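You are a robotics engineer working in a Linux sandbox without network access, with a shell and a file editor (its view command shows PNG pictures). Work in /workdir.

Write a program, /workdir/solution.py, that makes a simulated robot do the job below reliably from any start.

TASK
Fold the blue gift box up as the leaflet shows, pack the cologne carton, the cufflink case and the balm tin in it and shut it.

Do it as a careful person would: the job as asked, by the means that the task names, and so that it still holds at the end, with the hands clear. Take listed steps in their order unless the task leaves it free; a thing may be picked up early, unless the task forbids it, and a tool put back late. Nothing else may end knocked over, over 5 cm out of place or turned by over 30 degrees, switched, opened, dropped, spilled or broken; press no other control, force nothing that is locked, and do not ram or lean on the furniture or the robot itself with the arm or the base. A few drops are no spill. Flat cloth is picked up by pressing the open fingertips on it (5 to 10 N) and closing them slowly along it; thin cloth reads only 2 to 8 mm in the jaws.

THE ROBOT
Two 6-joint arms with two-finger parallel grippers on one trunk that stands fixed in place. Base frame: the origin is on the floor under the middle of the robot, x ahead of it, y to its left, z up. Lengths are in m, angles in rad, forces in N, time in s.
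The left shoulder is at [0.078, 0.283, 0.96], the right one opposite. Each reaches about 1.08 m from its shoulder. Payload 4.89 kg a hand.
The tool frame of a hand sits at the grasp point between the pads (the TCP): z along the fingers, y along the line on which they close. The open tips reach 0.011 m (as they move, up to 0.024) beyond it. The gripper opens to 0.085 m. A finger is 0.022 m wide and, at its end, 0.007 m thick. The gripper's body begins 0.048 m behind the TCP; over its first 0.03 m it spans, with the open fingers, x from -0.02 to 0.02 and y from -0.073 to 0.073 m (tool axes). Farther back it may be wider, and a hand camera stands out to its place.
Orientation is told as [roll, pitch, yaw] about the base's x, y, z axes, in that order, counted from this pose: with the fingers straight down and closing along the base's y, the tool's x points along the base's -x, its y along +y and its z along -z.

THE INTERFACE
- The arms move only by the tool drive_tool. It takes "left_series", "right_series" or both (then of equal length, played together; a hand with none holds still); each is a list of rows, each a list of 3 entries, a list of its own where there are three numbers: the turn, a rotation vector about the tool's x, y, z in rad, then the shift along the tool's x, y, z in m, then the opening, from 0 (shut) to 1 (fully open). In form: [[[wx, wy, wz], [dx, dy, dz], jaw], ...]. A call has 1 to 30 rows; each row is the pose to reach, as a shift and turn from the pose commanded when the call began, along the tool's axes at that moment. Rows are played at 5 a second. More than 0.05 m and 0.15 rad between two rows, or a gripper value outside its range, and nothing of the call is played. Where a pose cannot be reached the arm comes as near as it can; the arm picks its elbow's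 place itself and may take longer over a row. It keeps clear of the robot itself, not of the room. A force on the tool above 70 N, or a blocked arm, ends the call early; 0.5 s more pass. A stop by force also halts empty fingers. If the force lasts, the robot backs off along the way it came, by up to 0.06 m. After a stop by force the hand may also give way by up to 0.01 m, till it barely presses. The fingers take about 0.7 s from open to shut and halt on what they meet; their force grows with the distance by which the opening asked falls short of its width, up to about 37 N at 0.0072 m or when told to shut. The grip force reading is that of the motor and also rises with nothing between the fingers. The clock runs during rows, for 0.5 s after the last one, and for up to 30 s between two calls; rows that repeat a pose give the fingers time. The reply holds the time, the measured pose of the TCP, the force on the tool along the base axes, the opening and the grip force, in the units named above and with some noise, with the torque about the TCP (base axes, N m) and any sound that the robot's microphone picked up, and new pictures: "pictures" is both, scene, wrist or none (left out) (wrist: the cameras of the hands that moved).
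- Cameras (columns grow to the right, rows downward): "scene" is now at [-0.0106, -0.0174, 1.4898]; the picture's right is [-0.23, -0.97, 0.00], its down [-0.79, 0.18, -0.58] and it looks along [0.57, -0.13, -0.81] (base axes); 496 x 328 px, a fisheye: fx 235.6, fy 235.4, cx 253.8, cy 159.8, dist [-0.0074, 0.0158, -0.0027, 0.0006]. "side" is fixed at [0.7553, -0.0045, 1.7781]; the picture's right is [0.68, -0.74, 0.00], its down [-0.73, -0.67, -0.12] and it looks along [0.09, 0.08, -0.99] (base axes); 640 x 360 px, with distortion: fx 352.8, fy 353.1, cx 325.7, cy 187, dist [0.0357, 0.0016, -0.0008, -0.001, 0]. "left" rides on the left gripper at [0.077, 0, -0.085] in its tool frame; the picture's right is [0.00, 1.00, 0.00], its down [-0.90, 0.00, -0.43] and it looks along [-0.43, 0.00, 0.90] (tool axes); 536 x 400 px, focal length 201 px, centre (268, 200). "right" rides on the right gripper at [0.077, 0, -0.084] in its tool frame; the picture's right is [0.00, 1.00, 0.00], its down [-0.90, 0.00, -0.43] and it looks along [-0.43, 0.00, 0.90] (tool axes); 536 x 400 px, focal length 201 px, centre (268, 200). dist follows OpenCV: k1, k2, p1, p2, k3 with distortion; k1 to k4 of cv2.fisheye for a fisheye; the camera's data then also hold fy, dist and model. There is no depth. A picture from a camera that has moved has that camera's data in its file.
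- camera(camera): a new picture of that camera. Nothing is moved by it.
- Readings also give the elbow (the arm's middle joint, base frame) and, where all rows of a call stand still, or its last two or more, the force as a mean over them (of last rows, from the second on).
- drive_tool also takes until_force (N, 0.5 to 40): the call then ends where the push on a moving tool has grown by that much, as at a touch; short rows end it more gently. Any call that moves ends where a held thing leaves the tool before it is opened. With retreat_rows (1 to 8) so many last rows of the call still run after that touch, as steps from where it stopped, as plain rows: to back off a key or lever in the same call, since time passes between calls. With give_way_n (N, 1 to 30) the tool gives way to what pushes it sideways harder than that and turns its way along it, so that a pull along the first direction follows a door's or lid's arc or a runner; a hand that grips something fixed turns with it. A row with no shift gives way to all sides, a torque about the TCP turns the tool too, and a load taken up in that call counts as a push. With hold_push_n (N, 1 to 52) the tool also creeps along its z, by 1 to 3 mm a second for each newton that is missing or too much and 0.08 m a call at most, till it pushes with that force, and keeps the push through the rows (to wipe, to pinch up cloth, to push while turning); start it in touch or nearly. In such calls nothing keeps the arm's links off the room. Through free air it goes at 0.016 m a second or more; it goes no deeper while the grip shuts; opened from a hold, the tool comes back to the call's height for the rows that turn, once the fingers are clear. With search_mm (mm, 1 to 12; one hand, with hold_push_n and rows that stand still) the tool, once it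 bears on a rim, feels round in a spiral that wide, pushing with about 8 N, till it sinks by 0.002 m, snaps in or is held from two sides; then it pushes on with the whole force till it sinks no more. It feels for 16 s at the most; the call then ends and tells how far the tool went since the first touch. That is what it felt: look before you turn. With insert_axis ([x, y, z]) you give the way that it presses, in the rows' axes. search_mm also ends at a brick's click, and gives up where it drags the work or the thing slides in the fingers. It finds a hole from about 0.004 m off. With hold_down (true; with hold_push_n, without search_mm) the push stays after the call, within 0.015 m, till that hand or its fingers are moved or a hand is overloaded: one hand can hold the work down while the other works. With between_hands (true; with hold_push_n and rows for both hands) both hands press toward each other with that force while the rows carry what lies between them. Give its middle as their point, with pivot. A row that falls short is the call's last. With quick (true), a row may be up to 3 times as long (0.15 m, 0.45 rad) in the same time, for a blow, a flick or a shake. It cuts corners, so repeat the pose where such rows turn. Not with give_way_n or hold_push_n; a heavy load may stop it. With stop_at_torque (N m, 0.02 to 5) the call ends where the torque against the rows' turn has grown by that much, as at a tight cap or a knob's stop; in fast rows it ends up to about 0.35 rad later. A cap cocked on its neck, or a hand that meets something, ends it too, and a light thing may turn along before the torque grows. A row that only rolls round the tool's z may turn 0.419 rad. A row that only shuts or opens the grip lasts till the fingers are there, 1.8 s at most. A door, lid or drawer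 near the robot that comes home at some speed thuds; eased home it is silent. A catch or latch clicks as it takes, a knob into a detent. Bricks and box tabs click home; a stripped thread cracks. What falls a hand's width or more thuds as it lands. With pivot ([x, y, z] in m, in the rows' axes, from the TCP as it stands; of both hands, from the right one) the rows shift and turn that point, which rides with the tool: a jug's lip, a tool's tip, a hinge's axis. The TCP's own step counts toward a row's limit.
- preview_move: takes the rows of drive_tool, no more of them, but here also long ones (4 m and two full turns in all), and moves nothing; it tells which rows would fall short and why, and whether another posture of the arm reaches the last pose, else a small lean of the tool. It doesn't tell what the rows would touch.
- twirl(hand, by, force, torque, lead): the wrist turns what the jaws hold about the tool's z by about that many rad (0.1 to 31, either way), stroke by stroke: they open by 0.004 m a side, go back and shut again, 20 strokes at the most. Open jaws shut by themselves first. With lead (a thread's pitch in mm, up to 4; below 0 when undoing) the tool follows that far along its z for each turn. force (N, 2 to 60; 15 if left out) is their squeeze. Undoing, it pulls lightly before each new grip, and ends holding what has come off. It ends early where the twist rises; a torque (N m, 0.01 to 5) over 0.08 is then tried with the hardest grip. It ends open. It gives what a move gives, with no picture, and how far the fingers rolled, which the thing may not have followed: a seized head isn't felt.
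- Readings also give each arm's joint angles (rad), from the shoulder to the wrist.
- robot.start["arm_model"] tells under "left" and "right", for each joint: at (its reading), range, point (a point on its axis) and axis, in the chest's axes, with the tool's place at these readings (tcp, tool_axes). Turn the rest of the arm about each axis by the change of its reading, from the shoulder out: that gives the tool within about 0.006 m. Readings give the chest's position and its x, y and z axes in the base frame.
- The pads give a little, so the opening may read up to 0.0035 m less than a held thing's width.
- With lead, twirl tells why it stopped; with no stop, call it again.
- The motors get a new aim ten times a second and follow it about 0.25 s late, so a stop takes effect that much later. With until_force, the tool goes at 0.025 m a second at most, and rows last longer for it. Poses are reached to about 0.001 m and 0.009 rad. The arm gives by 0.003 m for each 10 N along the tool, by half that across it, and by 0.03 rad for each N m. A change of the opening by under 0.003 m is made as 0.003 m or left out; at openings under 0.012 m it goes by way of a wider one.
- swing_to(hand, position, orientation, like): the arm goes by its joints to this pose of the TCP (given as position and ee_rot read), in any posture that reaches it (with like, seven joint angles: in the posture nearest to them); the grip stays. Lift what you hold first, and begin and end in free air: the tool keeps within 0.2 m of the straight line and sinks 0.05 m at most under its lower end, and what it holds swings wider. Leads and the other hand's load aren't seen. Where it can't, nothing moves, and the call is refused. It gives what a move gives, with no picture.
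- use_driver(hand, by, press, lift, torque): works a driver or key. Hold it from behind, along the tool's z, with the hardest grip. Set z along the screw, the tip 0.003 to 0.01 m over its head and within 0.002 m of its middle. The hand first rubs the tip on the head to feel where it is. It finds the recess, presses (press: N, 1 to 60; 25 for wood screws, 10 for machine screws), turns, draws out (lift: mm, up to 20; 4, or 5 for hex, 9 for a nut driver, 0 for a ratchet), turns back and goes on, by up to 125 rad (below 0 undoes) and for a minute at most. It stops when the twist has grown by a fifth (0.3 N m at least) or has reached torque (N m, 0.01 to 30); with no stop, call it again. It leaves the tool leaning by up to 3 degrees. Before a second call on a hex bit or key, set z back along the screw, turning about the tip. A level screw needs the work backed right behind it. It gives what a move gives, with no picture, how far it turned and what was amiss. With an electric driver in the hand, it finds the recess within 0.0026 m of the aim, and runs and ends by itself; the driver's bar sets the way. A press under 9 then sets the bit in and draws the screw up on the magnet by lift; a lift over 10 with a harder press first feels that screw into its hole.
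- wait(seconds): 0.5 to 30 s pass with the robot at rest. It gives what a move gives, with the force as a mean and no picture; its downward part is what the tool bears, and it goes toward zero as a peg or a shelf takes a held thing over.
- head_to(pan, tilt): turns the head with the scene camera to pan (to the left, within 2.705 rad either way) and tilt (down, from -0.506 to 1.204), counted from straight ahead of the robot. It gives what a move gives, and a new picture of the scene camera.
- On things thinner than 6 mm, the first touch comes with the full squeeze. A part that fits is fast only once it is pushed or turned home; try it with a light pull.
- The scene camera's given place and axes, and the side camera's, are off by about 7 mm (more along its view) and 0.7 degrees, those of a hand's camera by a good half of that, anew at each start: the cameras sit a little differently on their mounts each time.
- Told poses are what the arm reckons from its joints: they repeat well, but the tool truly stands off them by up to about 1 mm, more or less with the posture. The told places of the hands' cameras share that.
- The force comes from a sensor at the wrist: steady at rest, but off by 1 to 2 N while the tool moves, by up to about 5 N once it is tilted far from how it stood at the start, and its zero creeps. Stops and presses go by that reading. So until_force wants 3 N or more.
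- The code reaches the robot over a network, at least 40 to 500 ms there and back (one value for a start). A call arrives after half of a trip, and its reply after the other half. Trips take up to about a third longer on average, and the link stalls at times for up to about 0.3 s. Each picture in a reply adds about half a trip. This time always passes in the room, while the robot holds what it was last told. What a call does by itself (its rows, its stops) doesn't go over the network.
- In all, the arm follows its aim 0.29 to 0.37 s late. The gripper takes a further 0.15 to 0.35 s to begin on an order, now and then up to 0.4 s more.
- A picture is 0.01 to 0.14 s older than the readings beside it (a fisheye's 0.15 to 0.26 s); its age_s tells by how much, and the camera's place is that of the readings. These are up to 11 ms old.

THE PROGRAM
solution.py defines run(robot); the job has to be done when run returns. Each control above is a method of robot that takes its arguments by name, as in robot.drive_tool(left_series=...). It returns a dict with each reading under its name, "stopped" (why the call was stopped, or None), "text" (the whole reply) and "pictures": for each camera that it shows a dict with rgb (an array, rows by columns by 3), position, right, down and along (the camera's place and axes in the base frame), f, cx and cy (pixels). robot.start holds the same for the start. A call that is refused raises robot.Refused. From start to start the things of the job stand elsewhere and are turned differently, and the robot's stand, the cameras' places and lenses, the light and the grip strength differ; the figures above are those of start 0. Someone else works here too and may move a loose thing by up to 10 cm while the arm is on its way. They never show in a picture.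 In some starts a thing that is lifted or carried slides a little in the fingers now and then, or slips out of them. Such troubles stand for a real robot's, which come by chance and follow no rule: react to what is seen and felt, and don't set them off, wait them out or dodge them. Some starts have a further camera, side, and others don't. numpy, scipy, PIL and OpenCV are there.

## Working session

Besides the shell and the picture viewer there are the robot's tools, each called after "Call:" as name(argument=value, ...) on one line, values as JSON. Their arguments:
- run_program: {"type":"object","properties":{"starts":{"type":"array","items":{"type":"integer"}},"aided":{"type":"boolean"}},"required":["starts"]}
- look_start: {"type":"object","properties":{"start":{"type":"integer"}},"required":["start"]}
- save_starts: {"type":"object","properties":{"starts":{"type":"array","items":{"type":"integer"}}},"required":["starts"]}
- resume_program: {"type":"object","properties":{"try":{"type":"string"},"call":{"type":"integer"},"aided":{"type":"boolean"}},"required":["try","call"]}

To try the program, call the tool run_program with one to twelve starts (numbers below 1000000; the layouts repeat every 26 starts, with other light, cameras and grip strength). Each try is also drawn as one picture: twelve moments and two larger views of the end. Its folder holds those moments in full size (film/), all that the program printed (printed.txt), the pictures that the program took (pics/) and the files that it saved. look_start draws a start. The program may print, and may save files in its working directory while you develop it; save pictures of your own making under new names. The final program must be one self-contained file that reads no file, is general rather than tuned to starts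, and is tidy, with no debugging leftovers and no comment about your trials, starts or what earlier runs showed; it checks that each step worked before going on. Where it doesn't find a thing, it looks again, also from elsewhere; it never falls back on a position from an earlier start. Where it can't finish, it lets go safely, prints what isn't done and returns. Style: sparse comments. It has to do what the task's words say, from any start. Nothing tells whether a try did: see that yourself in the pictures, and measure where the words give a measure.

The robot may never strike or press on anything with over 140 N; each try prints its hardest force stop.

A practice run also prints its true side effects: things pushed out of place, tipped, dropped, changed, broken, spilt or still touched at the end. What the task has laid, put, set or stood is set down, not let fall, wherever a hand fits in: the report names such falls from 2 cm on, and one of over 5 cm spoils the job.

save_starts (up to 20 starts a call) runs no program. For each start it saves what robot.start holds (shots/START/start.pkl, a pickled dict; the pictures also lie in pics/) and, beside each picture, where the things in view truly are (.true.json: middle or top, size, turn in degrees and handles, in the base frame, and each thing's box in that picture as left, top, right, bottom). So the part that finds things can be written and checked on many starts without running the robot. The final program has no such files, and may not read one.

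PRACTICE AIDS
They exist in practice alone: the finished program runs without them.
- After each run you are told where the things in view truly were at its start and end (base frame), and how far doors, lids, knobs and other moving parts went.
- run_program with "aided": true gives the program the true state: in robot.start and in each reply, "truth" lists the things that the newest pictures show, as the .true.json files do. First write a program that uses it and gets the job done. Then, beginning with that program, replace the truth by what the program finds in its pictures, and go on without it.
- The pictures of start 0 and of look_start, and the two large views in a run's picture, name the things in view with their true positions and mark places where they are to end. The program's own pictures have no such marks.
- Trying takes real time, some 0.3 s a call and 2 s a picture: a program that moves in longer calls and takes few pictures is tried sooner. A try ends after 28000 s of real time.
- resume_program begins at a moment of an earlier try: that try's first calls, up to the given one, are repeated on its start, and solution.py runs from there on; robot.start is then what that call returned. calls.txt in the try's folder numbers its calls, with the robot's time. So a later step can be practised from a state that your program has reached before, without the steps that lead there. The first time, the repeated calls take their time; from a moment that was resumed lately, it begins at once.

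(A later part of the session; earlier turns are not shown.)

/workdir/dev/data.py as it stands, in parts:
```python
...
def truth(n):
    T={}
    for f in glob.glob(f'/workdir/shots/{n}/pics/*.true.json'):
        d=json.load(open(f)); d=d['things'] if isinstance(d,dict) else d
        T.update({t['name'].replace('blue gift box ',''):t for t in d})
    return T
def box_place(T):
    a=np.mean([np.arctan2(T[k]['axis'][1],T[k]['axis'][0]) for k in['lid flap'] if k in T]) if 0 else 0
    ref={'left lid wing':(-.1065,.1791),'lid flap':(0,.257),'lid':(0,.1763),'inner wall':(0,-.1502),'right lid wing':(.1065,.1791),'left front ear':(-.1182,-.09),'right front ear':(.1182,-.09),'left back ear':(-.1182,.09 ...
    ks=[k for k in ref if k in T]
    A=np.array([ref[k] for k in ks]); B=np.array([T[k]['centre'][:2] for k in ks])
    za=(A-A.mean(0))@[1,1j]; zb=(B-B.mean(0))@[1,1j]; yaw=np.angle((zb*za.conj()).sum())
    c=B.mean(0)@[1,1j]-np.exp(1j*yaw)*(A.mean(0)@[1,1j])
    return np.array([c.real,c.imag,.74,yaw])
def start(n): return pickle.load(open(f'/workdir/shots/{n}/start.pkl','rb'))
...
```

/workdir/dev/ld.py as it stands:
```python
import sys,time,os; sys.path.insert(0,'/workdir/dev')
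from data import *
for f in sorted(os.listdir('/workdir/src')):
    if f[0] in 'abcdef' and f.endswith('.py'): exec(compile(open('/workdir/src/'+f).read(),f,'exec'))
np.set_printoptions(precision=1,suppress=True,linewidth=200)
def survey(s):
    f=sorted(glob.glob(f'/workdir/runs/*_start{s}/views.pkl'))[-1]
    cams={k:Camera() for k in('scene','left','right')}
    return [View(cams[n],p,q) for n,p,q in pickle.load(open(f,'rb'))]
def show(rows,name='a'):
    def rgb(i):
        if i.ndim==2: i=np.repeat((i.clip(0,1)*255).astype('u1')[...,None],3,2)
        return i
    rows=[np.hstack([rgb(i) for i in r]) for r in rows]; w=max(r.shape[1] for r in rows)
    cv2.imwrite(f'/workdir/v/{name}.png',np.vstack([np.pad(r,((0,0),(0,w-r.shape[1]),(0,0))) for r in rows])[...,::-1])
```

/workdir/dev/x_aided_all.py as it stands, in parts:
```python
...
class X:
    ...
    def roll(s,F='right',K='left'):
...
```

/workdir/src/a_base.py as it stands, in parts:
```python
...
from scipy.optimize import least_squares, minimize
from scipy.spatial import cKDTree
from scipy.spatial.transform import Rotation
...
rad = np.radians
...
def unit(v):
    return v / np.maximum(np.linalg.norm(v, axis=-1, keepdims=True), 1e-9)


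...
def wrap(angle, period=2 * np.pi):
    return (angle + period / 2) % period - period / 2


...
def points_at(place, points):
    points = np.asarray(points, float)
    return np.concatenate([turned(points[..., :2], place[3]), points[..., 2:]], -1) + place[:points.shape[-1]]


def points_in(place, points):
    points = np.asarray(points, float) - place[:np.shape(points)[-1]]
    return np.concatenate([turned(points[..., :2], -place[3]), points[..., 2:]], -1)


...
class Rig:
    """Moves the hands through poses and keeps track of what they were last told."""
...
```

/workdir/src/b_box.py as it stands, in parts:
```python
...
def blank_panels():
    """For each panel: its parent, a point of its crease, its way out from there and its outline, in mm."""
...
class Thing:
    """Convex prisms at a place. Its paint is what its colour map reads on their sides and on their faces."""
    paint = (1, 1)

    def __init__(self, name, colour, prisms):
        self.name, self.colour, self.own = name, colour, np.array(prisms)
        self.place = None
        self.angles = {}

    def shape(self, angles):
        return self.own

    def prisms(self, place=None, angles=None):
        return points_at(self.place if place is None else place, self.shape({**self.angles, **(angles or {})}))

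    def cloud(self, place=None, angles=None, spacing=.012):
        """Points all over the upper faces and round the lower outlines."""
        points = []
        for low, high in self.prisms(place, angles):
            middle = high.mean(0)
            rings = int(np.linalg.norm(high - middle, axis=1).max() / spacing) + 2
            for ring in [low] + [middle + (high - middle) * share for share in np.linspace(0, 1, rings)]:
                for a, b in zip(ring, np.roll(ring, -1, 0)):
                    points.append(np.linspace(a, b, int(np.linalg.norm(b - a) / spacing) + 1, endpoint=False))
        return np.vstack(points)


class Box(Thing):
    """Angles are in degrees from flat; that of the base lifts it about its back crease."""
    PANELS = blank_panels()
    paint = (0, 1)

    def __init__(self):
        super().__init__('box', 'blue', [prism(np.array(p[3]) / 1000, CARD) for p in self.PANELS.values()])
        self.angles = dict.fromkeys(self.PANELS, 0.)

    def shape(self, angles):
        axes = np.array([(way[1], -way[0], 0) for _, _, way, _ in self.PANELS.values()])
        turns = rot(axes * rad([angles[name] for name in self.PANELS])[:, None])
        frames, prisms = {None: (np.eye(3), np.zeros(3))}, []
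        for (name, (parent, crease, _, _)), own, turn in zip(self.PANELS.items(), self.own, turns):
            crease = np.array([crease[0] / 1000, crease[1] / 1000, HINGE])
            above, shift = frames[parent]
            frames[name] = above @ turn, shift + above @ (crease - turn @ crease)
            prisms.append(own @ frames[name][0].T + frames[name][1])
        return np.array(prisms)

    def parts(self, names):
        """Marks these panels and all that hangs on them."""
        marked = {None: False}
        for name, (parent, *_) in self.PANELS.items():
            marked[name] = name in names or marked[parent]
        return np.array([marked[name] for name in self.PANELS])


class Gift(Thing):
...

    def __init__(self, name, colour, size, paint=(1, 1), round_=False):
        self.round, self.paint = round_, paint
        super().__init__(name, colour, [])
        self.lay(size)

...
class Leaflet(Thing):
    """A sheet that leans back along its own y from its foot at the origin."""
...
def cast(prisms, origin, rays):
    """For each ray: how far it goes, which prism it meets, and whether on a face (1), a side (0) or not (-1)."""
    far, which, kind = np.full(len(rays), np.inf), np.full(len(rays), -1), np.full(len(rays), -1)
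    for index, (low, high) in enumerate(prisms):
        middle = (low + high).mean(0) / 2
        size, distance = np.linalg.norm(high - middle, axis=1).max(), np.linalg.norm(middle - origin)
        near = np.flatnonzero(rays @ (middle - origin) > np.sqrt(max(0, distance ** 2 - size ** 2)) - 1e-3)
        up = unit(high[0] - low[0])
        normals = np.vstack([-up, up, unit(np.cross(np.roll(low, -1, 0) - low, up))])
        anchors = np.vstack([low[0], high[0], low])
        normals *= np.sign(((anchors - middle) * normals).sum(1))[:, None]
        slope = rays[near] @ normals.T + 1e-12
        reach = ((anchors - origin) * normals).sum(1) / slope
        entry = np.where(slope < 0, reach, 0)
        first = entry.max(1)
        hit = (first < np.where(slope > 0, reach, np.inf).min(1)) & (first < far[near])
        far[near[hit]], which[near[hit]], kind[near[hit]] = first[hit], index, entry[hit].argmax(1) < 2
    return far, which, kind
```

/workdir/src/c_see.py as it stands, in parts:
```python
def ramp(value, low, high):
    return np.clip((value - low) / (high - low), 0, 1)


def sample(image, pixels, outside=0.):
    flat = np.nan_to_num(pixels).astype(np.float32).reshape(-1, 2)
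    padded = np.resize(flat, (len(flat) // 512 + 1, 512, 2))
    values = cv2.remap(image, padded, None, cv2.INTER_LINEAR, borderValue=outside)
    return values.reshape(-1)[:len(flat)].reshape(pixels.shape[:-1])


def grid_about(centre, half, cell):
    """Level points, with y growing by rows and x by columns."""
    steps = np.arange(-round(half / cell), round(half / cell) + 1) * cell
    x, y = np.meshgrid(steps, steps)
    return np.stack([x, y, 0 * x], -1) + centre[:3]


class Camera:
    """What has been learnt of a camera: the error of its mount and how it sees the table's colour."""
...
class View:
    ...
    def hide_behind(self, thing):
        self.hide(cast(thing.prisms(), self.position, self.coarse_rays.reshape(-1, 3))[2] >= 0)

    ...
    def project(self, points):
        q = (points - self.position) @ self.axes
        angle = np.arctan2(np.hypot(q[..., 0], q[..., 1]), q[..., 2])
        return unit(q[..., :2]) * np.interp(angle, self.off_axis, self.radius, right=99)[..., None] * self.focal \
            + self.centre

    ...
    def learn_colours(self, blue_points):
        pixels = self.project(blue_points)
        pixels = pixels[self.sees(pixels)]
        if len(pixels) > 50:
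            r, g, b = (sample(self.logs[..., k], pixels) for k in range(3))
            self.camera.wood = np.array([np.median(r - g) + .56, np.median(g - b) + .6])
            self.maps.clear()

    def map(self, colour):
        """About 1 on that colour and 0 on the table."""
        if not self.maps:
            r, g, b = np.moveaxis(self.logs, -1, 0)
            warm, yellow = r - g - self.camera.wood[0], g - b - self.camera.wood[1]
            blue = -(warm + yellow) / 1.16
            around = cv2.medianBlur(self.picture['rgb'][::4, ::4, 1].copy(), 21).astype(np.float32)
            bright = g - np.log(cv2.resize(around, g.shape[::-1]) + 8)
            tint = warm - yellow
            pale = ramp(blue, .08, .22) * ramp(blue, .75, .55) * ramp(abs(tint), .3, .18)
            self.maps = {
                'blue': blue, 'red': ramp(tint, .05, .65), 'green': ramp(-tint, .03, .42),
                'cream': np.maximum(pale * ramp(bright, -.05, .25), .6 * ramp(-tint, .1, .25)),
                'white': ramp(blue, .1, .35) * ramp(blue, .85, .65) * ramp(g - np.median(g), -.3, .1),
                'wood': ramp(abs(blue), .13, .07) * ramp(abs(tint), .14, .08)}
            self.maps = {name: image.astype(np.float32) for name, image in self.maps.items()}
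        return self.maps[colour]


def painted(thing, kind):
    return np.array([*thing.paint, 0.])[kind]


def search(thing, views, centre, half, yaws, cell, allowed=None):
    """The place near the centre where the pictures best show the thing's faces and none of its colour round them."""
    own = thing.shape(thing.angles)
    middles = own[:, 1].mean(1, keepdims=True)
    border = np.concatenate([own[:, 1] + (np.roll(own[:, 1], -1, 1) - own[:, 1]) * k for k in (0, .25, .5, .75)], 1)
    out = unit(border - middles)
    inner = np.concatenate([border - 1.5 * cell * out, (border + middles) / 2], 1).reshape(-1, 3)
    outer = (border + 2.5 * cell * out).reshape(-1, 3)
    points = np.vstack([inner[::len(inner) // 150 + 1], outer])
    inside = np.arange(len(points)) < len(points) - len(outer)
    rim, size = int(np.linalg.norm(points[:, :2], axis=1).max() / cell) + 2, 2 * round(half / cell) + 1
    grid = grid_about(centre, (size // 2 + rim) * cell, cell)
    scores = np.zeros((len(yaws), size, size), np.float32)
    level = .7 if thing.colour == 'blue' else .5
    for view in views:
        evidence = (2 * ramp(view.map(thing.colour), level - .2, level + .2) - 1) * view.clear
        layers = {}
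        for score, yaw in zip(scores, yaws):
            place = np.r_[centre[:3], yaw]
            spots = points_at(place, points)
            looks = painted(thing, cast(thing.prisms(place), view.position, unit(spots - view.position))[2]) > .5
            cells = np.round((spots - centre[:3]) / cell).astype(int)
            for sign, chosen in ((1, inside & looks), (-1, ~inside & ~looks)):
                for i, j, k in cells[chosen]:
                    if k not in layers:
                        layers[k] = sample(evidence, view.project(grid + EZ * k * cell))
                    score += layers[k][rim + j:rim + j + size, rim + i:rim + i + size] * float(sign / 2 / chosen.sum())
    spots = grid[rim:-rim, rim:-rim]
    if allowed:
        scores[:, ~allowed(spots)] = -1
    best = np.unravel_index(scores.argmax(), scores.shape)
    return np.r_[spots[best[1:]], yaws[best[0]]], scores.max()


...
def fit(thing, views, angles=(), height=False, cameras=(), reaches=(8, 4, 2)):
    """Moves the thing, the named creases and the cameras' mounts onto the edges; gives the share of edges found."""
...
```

```bash
cd /workdir && cat >> src/c_see.py <<'E'


def find_blank(box, views):
    tries = [search(box, views, np.array([.7, 0, height]), .55, rad(np.arange(0, 360, 6)), .01)
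             for height in np.arange(.62, .87, .04)]
    box.place, score = max(tries, key=lambda each: each[1])
    if score < .45:
        return False
    box.place = search(box, views, box.place, .05, box.place[3] + rad(np.arange(-6, 7, 2)), .004)[0]
    for view in views:
        view.learn_colours(box.cloud())
    return fit(box, views, height=True, reaches=(4, 3, 2)) > .5


def find_leaflet(leaflet, views, centre):
    leaflet.place, score = search(leaflet, views, centre, .8, rad(np.arange(0, 360, 5)), .012)
    return score > .3 and fit(leaflet, views, reaches=(12, 6, 3)) > .4


def find_table(views, box, leaflet):
    """The sides of the table top, as rows of an outward normal and an offset."""
    cell = .008
    grid = grid_about(box.place, .9, cell)
    votes = sum(sample((2 * view.map('wood') - .6) * view.clear, view.project(grid)) for view in views)
    wood = cv2.morphologyEx((votes > .2).astype(np.uint8), cv2.MORPH_OPEN, np.ones((3, 3)))
    joined = wood.copy()
    for thing in (box, leaflet):
        outline = cv2.convexHull(np.int32((thing.prisms().reshape(-1, 3) - grid[0, 0])[:, :2] / cell))
        cv2.fillConvexPoly(joined, outline, 1)
    labels = cv2.connectedComponents(cv2.dilate(joined, np.ones((3, 3))))[1]
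    top = grid[(labels == labels[len(grid) // 2, len(grid) // 2]) & (wood > 0)][:, :2]
    return ConvexHull(top).equations if len(top) > 1000 else None
E
sed -i 's/from scipy.spatial import cKDTree/from scipy.spatial import ConvexHull, cKDTree/' src/a_base.py
cat > dev/t3.py <<'E'
exec(open('/workdir/dev/ld.py').read())
def err(p,q,per=2*np.pi): return np.r_[(p[:3]-q[:3])*1e3,np.degrees(wrap(p[3]-q[3],per))]
class R: pass
out={}; ims=[]
for s in range(26):
    r=R(); r.start=start(s); g=Rig(r); T=truth(s); P=box_place(T); t=time.time()
    v=View(Camera(),r.start['pictures']['scene'],g.pose); b=Box(); ok=find_blank(b,[v]); e=err(b.place,P); b.place[2]=.74; fit(b,[v])
    l=Leaflet(); ok2=find_leaflet(l,[v],b.place); L=T.get('gift box leaflet'); e2=''
    if L:
        Lp=np.r_[L['centre'][:2],.74,rad(L['yaw'])]; Lp[:3]=points_at(Lp,[0,-.0965,0]); e2=err(l.place,Lp); l.place=Lp
    v.hide_behind(l); tab=find_table([v],b,l); out[s]=(P,l.place,tab)
    print(s,ok,e,ok2,e2,round(time.time()-t,1))
    G=grid_about(np.array([.7,0,.74]),.6,.005)[::-1,::-1].transpose(1,0,2); im=cv2.remap(v.picture['rgb'],v.project(G).astype('f'),None,1)
    d=-(G[...,:2]@tab[:,:2].T+tab[:,2]).max(-1); im[abs(d)<.003]=(255,255,0)
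    for p in l.cloud(spacing=.04): cv2.circle(im,(int((.6-p[1])/.005),int((1.3-p[0])/.005)),0,(255,0,255))
    ims.append(im)
pickle.dump(out,open('/workdir/dev/rooms.pkl','wb'))
show([ims[i:i+7] for i in range(0,26,7)])
E
python3 dev/t3.py
```

```text
0 True [  6.3  10.7 -17.8   0.8] True [-109.9  152.2   -0.  -129.9] 2.7
1 True [ 4.4 -5.9  5.3 -0.8] False  2.6
2 True [-19.2   2.6  -3.6  -0.1] True [-132.7  -60.4   -0.    52.1] 2.6
3 True [-3.5  0.4 -5.6 -0.1] True [-809.8 -755.5   -0.   168.6] 2.7
4 True [11.6 -3.8  0.6  0.4] False  2.6
5 True [ 11.7   8.3 -14.9  -0.1] True [ 7.8 -0.3 -0.  -1.2] 2.7
6 True [ 5.9 -7.8  5.1 -0.4] False [-46.7  33.2   0.   54.6] 2.8
7 True [ 5.5 23.  -8.   0.1] True  2.8
8 True [ 4.  15.2  0.2 -0.1] False  2.9
9 True [ 0.7 20.4 -2.3  0.2] True [-118.   172.    -0.  -127.6] 2.8
10 True [ -1.8  23.8 -19.    0.1] True [-126.2  173.3   -0.  -127.8] 2.7
11 True [3.8 5.9 6.2 0.6] False [-47.8  78.9   0.   98.8] 2.7
12 True [ 0.3 10.3  8.3 -0.9] True  2.9
13 True [ 7.1  2.9 -1.6  0.1] True  2.8
14 True [-2.8 -0.2 -5.5  0.4] False [-93.8  -3.8  -0.   50. ] 3.1
15 True [ 2.4  0.9 19.2 -0.6] True  2.9
16 True [ 1.5  6.1 -4.9 -0.3] False [-1.6 93.  -0.  73.2] 2.9
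17 True [ -0.4 -23.5  -3.4  -0.5] True [ 20.2  -5.6  -0.  141.4] 2.7
18 True [-3.6  6.5  2.9 -0.3] True  2.7
19 True [10.5  7.4  3.7  0.2] False [-452.6 -257.3    0.    49.5] 2.7
20 True [8.  8.2 9.8 0.8] False [  -92.2 -1141.5     0.    175.7] 2.7
21 True [  4.7   3.8 -10.6   1.3] True [-0.3 -6.1 -0.  -5.2] 2.8
22 True [ -1.7 -23.3   1.3  -0.5] False  2.8
23 True [  0.9  -2.6 -10.4   0.3] True [-401.2 -520.2   -0.   109.6] 2.7
24 True [  3.9   8.4 -18.4   0.4] False [  102.5 -1073.1    -0.    155.9] 2.6
25 True [ 5.2  0.5 -5.1 -0.2] True [11.8 -0.8 -0.  -2. ] 2.7
```

View /workdir/v/a.png

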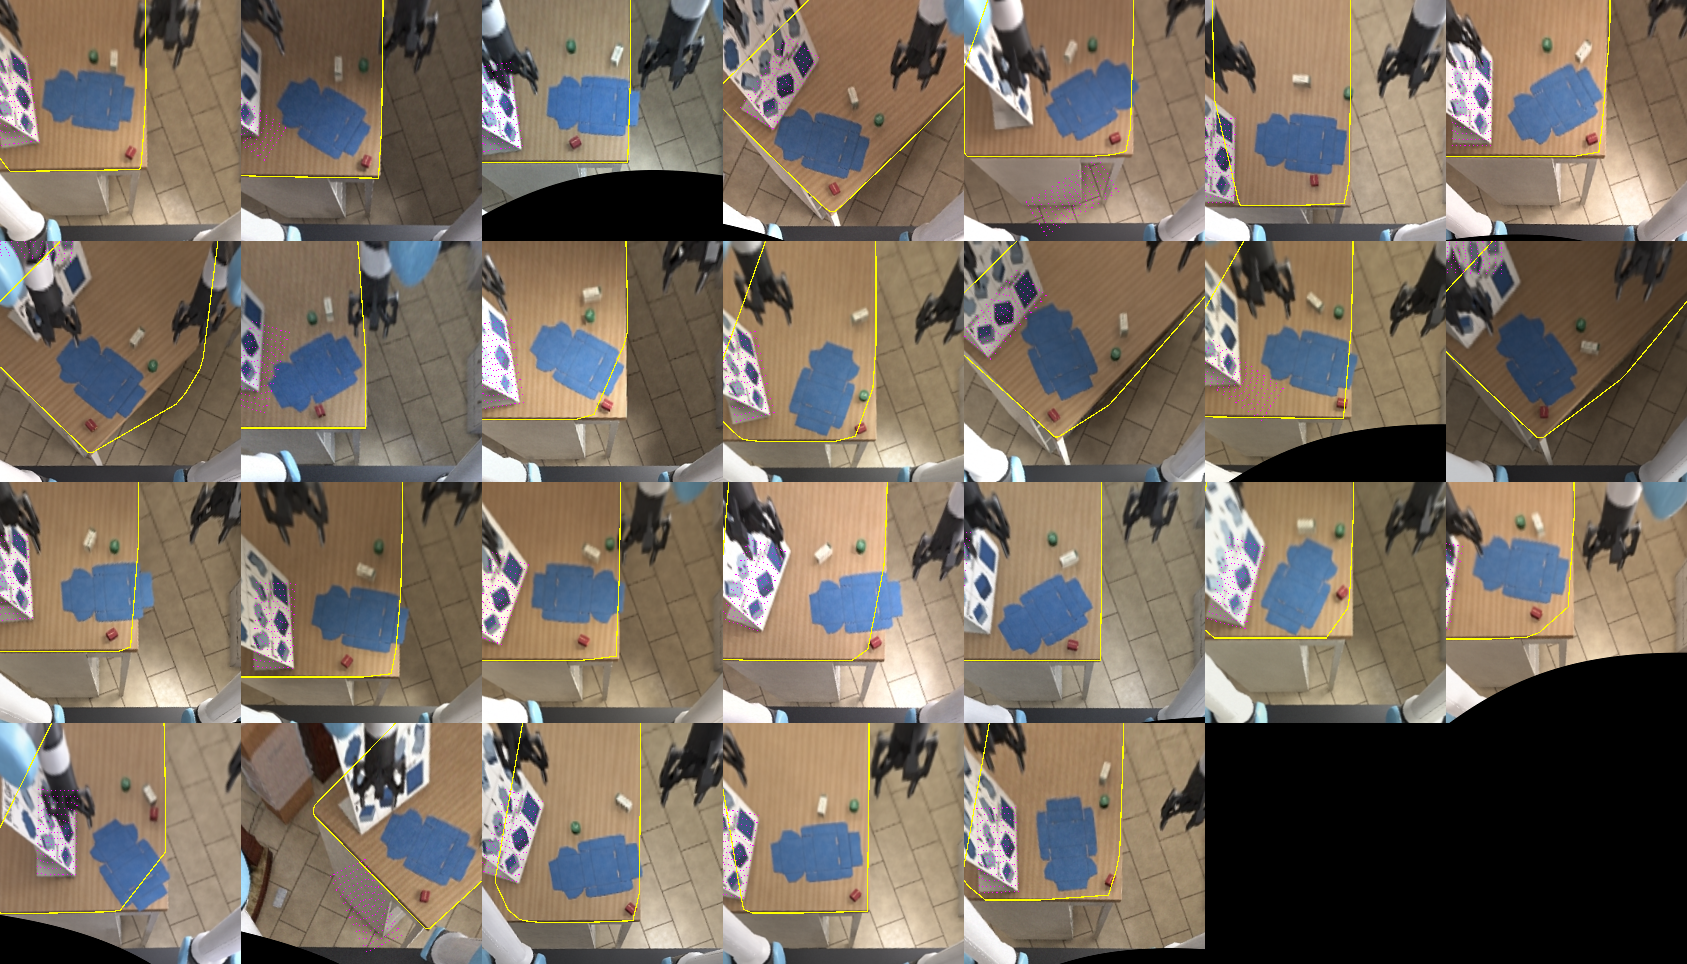

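```bash
cd /workdir && python3 - <<'E'
s=open('src/c_see.py').read()
a=s.index('def find_leaflet'); 
s=s[:a]+'''class Table:
    """The rectangle that takes in the most wood and the least else."""

    def __init__(self, views, box):
        cell, half = .008, 100
        grid = grid_about(box.place, 1.42 * half * cell, cell)
        votes = 0
        for view in views:
            card = cv2.dilate(np.float32(sample(view.map('blue'), view.project(grid)) > .75), np.ones((3, 3)))
            votes = votes + sample((2 * view.map('wood') - 1) * view.clear, view.project(grid)) * (1 - card)
        best = -np.inf
        for yaw in rad(np.arange(0, 90, 1.)):
            place = np.r_[box.place[:3], yaw]
            turned_grid = points_at(place, grid_about(np.zeros(3), half * cell, cell))
            sums = cv2.integral(sample(votes.clip(-1, 1), (turned_grid - grid[0, 0])[..., :2] / cell))
            limits = [[half - 15, half + 15], [half - 15, half + 15]]
            for axis in (0, 1) * 3:
                low, high = limits[1 - axis]
                profile = sums[high] - sums[low] if axis == 0 else sums[:, high] - sums[:, low]
                limits[axis] = [profile[:half].argmin(), half + profile[half:].argmax()]
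            score = profile[limits[1][1]] - profile[limits[1][0]]
            if score > best:
                best, self.place, self.limits = score, place, (np.array(limits) - half - .5) * cell
        self.wood = best * cell ** 2

    def depth(self, points):
        """How far inside the edges these points lie."""
        local = points_in(self.place, np.asarray(points)[..., :2])
        return np.minimum(local - self.limits[:, 0], self.limits[:, 1] - local).min(-1)


def find_leaflet(leaflet, views, table):
    def stands_on_table(spots):
        return table.depth(spots) > .03

    leaflet.place, score = search(leaflet, views, table.place, .7, rad(np.arange(0, 360, 4)), .009, stands_on_table)
    return score > .3 and fit(leaflet, views, reaches=(10, 5, 3)) > .4
'''
s=s.replace('''    border = np.concatenate([own[:, 1] + (np.roll(own[:, 1], -1, 1) - own[:, 1]) * k for k in (0, .25, .5, .75)], 1)
    out = unit(border - middles)
    inner = np.concatenate([border - 1.5 * cell * out, (border + middles) / 2], 1).reshape(-1, 3)
    outer = (border + 2.5 * cell * out).reshape(-1, 3)
    points = np.vstack([inner[::len(inner) // 150 + 1], outer])
''','''    shares = np.linspace(0, 1, 2 + 48 // own[:, 1, :, 0].size, endpoint=False)
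    border = np.concatenate([own[:, 1] + (np.roll(own[:, 1], -1, 1) - own[:, 1]) * k for k in shares], 1)
    out = unit(border - middles)
    inner = np.concatenate([border - 1.5 * cell * out, (border + middles)[:, ::3] / 2], 1).reshape(-1, 3)
    outer = (border + 2.5 * cell * out).reshape(-1, 3)
    points = np.vstack([inner[::len(inner) // 150 + 1], outer])
''')
s=s.replace("""'wood': ramp(abs(blue), .13, .07) * ramp(abs(tint), .14, .08)}""","""'wood': ramp(abs(blue), .17, .07) * ramp(abs(tint), .16, .08) * ramp(g - np.median(g), -.6, -.3)}""")
s=s.replace("np.array([*thing.paint, 0.])[kind]","np.array([*thing.paint, 0.])[kind]")
open('src/c_see.py','w').write(s)
s=open('src/b_box.py').read()
s=s.replace('Its paint is what its colour map reads on their sides and on their faces.','Its paint is what its colour map reads on their bottoms, tops and sides.').replace("    paint = (1, 1)\n","    paint = (1, 1, 1)\n").replace("PANELS = blank_panels()\n    paint = (0, 1)","PANELS = blank_panels()\n    paint = (1, 1, 0)").replace("paint=(1, 1)","paint=(1, 1, 1)").replace(".265\n    paint = (0, 1)",".265\n    paint = (0, 1, 0)")
s=s.replace("and whether on a face (1), a side (0) or not (-1)","and where: bottom 0, top 1, side 2, nowhere -1").replace("entry[hit].argmax(1) < 2","entry[hit].argmax(1).clip(max=2)")
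open('src/b_box.py','w').write(s)
s=open('dev/t3.py').read()
s=s.replace("l=Leaflet(); ok2=find_leaflet(l,[v],b.place)","tab=Table([v],b); l=Leaflet(); ok2=find_leaflet(l,[v],tab)").replace("v.hide_behind(l); tab=find_table([v],b,l); out[s]=(P,l.place,tab)","v.hide_behind(l); tab=Table([v],b); out[s]=(P,l.place,tab.__dict__)").replace("d=-(G[...,:2]@tab[:,:2].T+tab[:,2]).max(-1)","d=tab.depth(G)").replace("print(s,ok,e,ok2,e2,round(time.time()-t,1))","print(s,ok,ok2,e2,round(tab.wood,2),end=' | ')")
open('dev/t3.py','w').write(s)
E
sed -i 's/import ConvexHull, cKDTree/import cKDTree/' src/a_base.py; sed -i 's/,(0,1))/,(0,1,0))/' dev/t1.py; python3 dev/t3.py
```

```text
0 True False [ 351.2 -293.1   -0.    44. ] 0.54 | 1 True False  0.41 | 2 True False [ 674.7 -524.2   -0.    44. ] 0.46 | 3 True True [-6.5 -4.1 -0.  -2.7] 0.45 | 4 True False  0.35 | 5 True False [ 724.6 -369.    -0.    73. ] 0.42 | 6 True False [ 719.5 -596.4    0.    48. ] 0.56 | 7 True False  0.52 | 8 True True  0.48 | 9 True False [ 640.  -531.9   -0.    51. ] 0.47 | 10 True False [ 574.9 -571.8   -0.    87. ] 0.36 | 11 True True [ 6.5 12.6  0.  -2.3] 0.45 | 12 True False  0.18 | 13 True False  0.42 | 14 True False [ 613.2 -581.1   -0.    40. ] 0.48 | 15 True False  0.33 | 16 True True [ 2.5  3.3 -0.  -1.1] 0.55 | 17 True False [ 411.2 -499.6   -0.    63. ] 0.43 | 18 True False  0.29 | 19 True False [ 411.9 -422.6    0.    71. ] 0.34 | 20 True False [ 703.9 -546.6    0.    61. ] 0.42 | 21 True True [ -87.1  180.2   -0.  -126.2] 0.32 | 22 True False  0.38 | 23 True False [ 563.7 -450.    -0.    90. ] 0.41 | 24 True False [ 375.7 -397.2   -0.    70. ] 0.52 | 25 True True [11.9 -0.8 -0.  -2. ] 0.38 | 
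```

View /workdir/v/a.png

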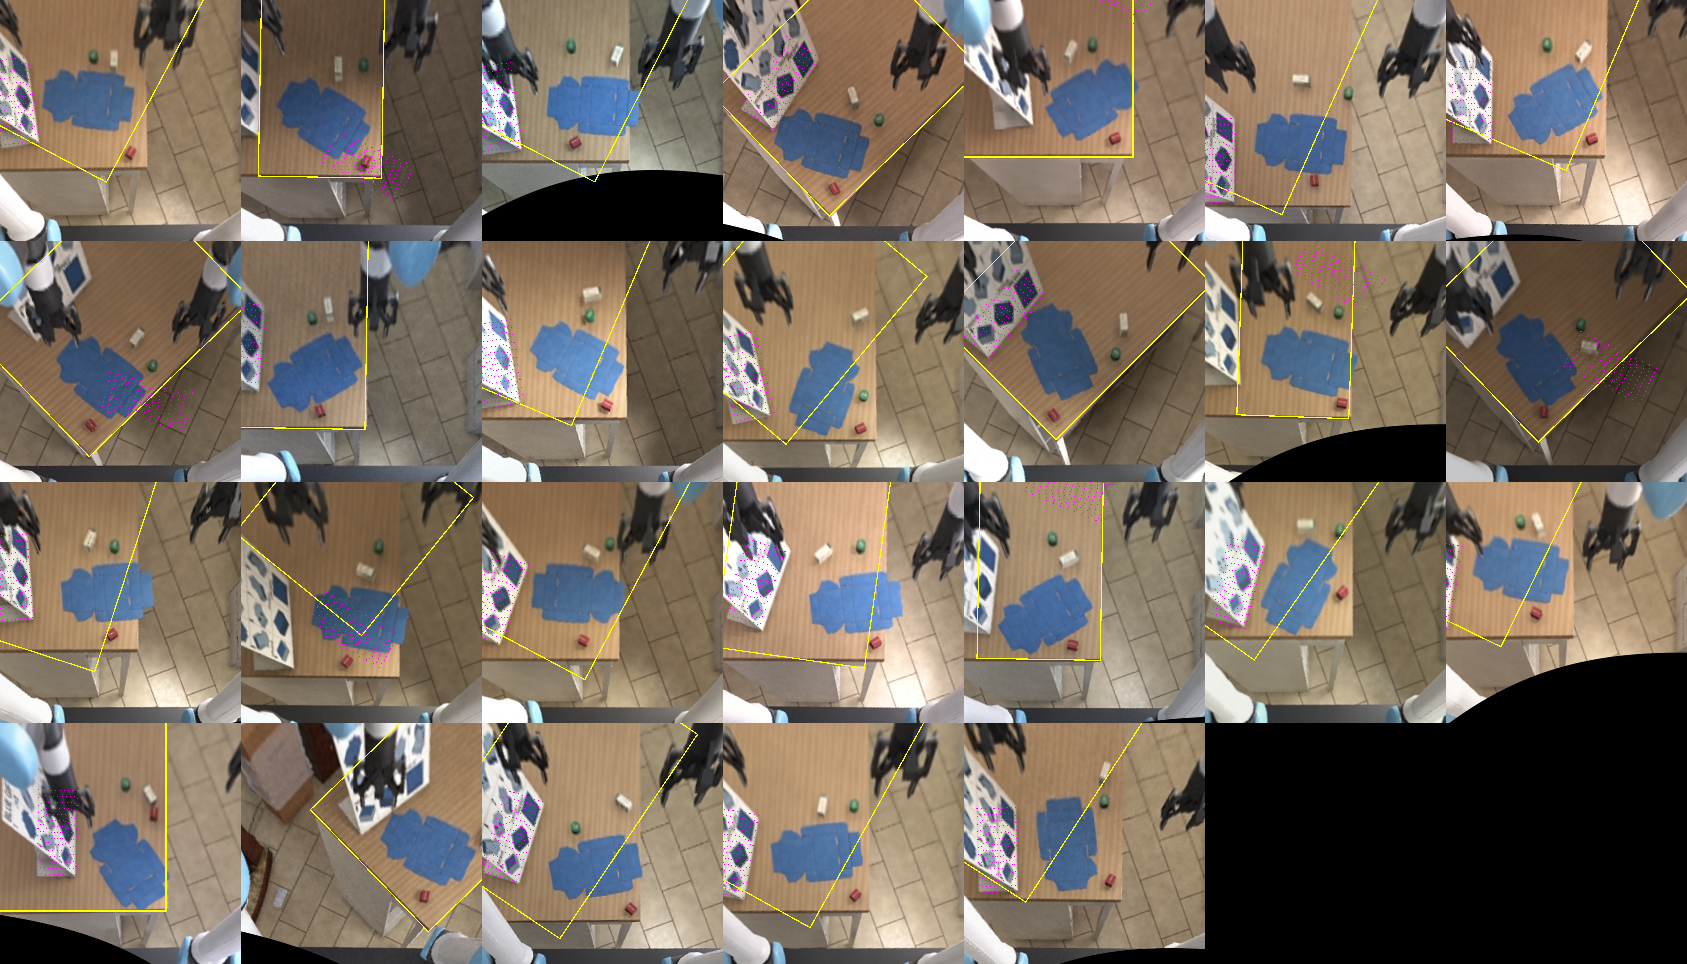

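```bash
cd /workdir && python3 - <<'E'
s=open('src/c_see.py').read()
s=s.replace('''        cell, half = .008, 100
        grid = grid_about(box.place, 1.42 * half * cell, cell)
''','''        cell, half = .008, 90
        grid = grid_about(box.place, half * cell, cell)
''').replace('''        best = -np.inf
        for yaw in rad(np.arange(0, 90, 1.)):''','''        votes = votes.clip(-.6, 1) * (np.linalg.norm(grid - box.place[:3], axis=2) < half * cell)
        best = -np.inf
        for yaw in rad(np.arange(0, 90, 1.)):''').replace("sample(votes.clip(-1, 1), (turned","sample(votes, (turned")
a=s.index('def find_leaflet')
s=s[:a]+'''def find_leaflet(leaflet, views, centre):
    def beside_wood(spots):
        wood = np.max([sample(view.map('wood') * view.clear, view.project(spots)) for view in views], 0)
        return cv2.blur(wood, (9, 9)) > .2

    leaflet.place, score = search(leaflet, views, centre, .7, rad(np.arange(0, 360, 4)), .009, beside_wood)
    return score > .3 and fit(leaflet, views, reaches=(10, 5, 3)) > .4
'''
open('src/c_see.py','w').write(s)
s=open('dev/t3.py').read()
s=s.replace("tab=Table([v],b); l=Leaflet(); ok2=find_leaflet(l,[v],tab)","l=Leaflet(); ok2=find_leaflet(l,[v],b.place)").replace("print(s,ok,ok2,e2,round(tab.wood,2),end=' | ')","print(s,int(ok2),e2 if len(e2)==0 else e2.astype(int),end=' | ')")
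open('dev/t3.py','w').write(s)
E
python3 dev/t3.py
```

```text
0 0 [ 351 -293    0   44] | 1 0  | 2 0 [ 674 -524    0   44] | 3 1 [-6 -4  0 -2] | 4 0  | 5 1 [ 7  0  0 -1] | 6 0 [  -9 -767    0   48] | 7 0  | 8 1  | 9 0 [  46 -567    0   50] | 10 1 [-21 -29   0   0] | 11 1 [ 6 12  0 -2] | 12 0  | 13 0  | 14 0 [  19 -689    0   40] | 15 1  | 16 1 [ 2  3  0 -1] | 17 0 [ 411 -499    0   63] | 18 0  | 19 1 [20  5  0  0] | 20 0 [ 703 -546    0   60] | 21 1 [-36 -58   0  -8] | 22 0  | 23 0 [ 563 -449    0   90] | 24 0 [ 375 -397    0   70] | 25 1 [11  0  0 -2] | 
```

View /workdir/v/a.png

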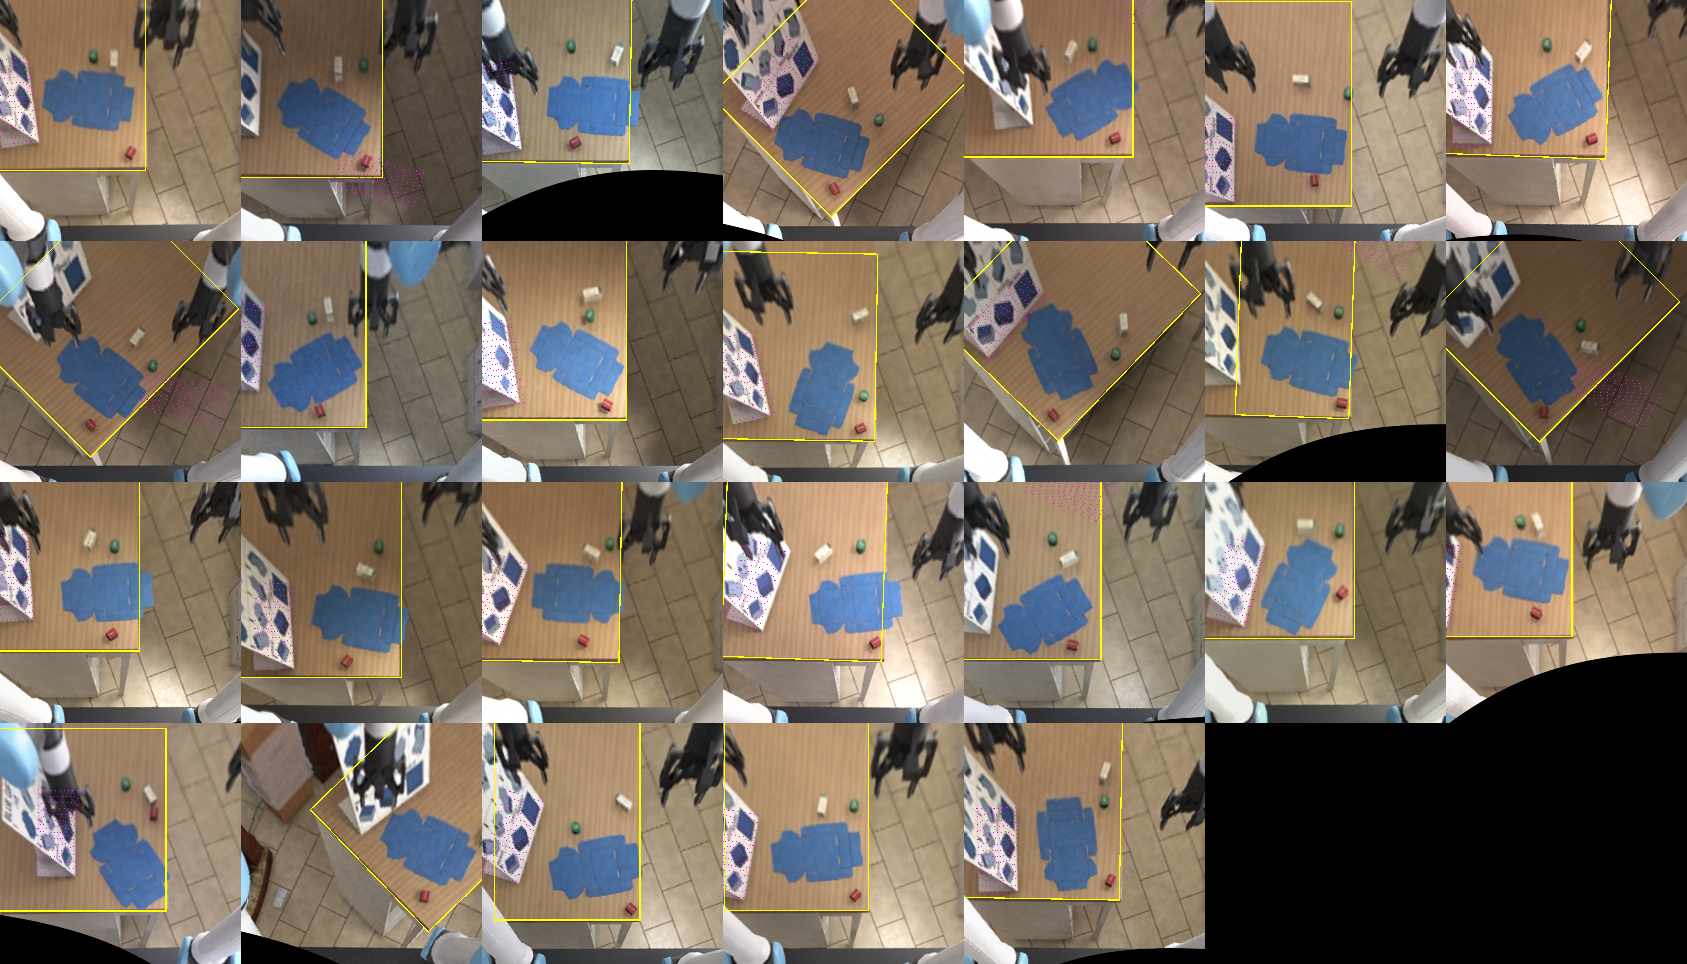

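```bash
cd /workdir && python3 - <<'E'
s=open('src/b_box.py').read()
s=s.replace(".265\n    paint = (0, 1, 0)",".265\n    paint = (1, 1, 0)")
open('src/b_box.py','w').write(s)
s=open('src/c_see.py').read()
s=s.replace("""            for sign, chosen in ((1, inside & looks), (-1, ~inside & ~looks)):
                for i, j, k in cells[chosen]:""","""            for sign, chosen in ((1, inside & looks), (-1, ~inside & ~looks)):
                for i, j, k in cells[chosen & looks.any()]:""")
s=s.replace("""    level = .7 if thing.colour == 'blue' else .5
    for view in views:
        evidence = (2 * ramp(view.map(thing.colour), level - .2, level + .2) - 1) * view.clear
""","""    level = .7 if thing.colour == 'blue' else .5
    for view in views:
        evidence = (2 * ramp(view.map(thing.colour), level - .2, level + .2) - 1) * view.clear
""")
s=s.replace("""layers[k][rim + j:rim + j + size, rim + i:rim + i + size] * float(sign / 2 / chosen.sum())
    spots""","""layers[k][rim + j:rim + j + size, rim + i:rim + i + size] * float(sign / 2 / chosen.sum())
    spots""")
open('src/c_see.py','w').write(s)
E
cat > dev/t4.py <<'E'
exec(open('/workdir/dev/ld.py').read())
def err(p,q,per=2*np.pi): return np.r_[(p[:3]-q[:3])*1e3,np.degrees(wrap(p[3]-q[3],per))]
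class R: pass
out={}; ims=[]
for s in range(26):
    r=R(); r.start=start(s); g=Rig(r); T=truth(s); P=box_place(T); t=time.time()
    V=[View(Camera(),r.start['pictures'][k],g.pose) for k in('scene','left','right')]
    b=Box(); b.place=P
    for v in V: v.learn_colours(b.cloud())
    l=Leaflet(); ok2=find_leaflet(l,V,b.place); L=T.get('gift box leaflet'); e2=l.place*[100,100,100,57]
    if L:
        Lp=np.r_[L['centre'][:2],.74,rad(L['yaw'])]; Lp[:3]=points_at(Lp,[0,-.0965,0]); e2=err(l.place,Lp); l.place=Lp
    V[0].hide_behind(l); tab=Table(V[:1],b); out[s]=(P,l.place,tab.__dict__)
    print(s,int(ok2),'T' if L else '',e2.astype(int),end=' | ')
pickle.dump(out,open('/workdir/dev/rooms.pkl','wb'))
E
python3 dev/t4.py
```

```text
0 1 T [-3 -1  0  0] | 1 1  [ 81  51  74 357] | 2 1 T [-7  5  0  0] | 3 1 T [-4 -2  0 -1] | 4 1  [87 28 74  6] | 5 1 T [8 4 0 0] | 6 1 T [17 -2  0  0] | 7 0  [ 80  19  73 321] | 8 1  [ 75  47  73 353] | 9 1 T [0 2 0 0] | 10 1 T [1 1 0 0] | 11 1 T [1 4 0 0] | 12 1  [78 41 74  4] | 13 1  [ 93  34  74 320] | 14 0 T [-52  27   0  41] | 15 1  [58 34 73  3] | 16 1 T [0 1 0 0] | 17 1 T [ 0 -1  0  0] | 18 1  [ 74  44  74 351] | 19 1 T [-5 -1  0  0] | 20 1 T [ 1 -5  0  0] | 21 1 T [ 1 -5  0 -2] | 22 1  [ 87 -16  74 301] | 23 1 T [ 4 -1  0  0] | 24 1 T [-5 -4  0  0] | 25 1 T [14  1  0  0] | 
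```

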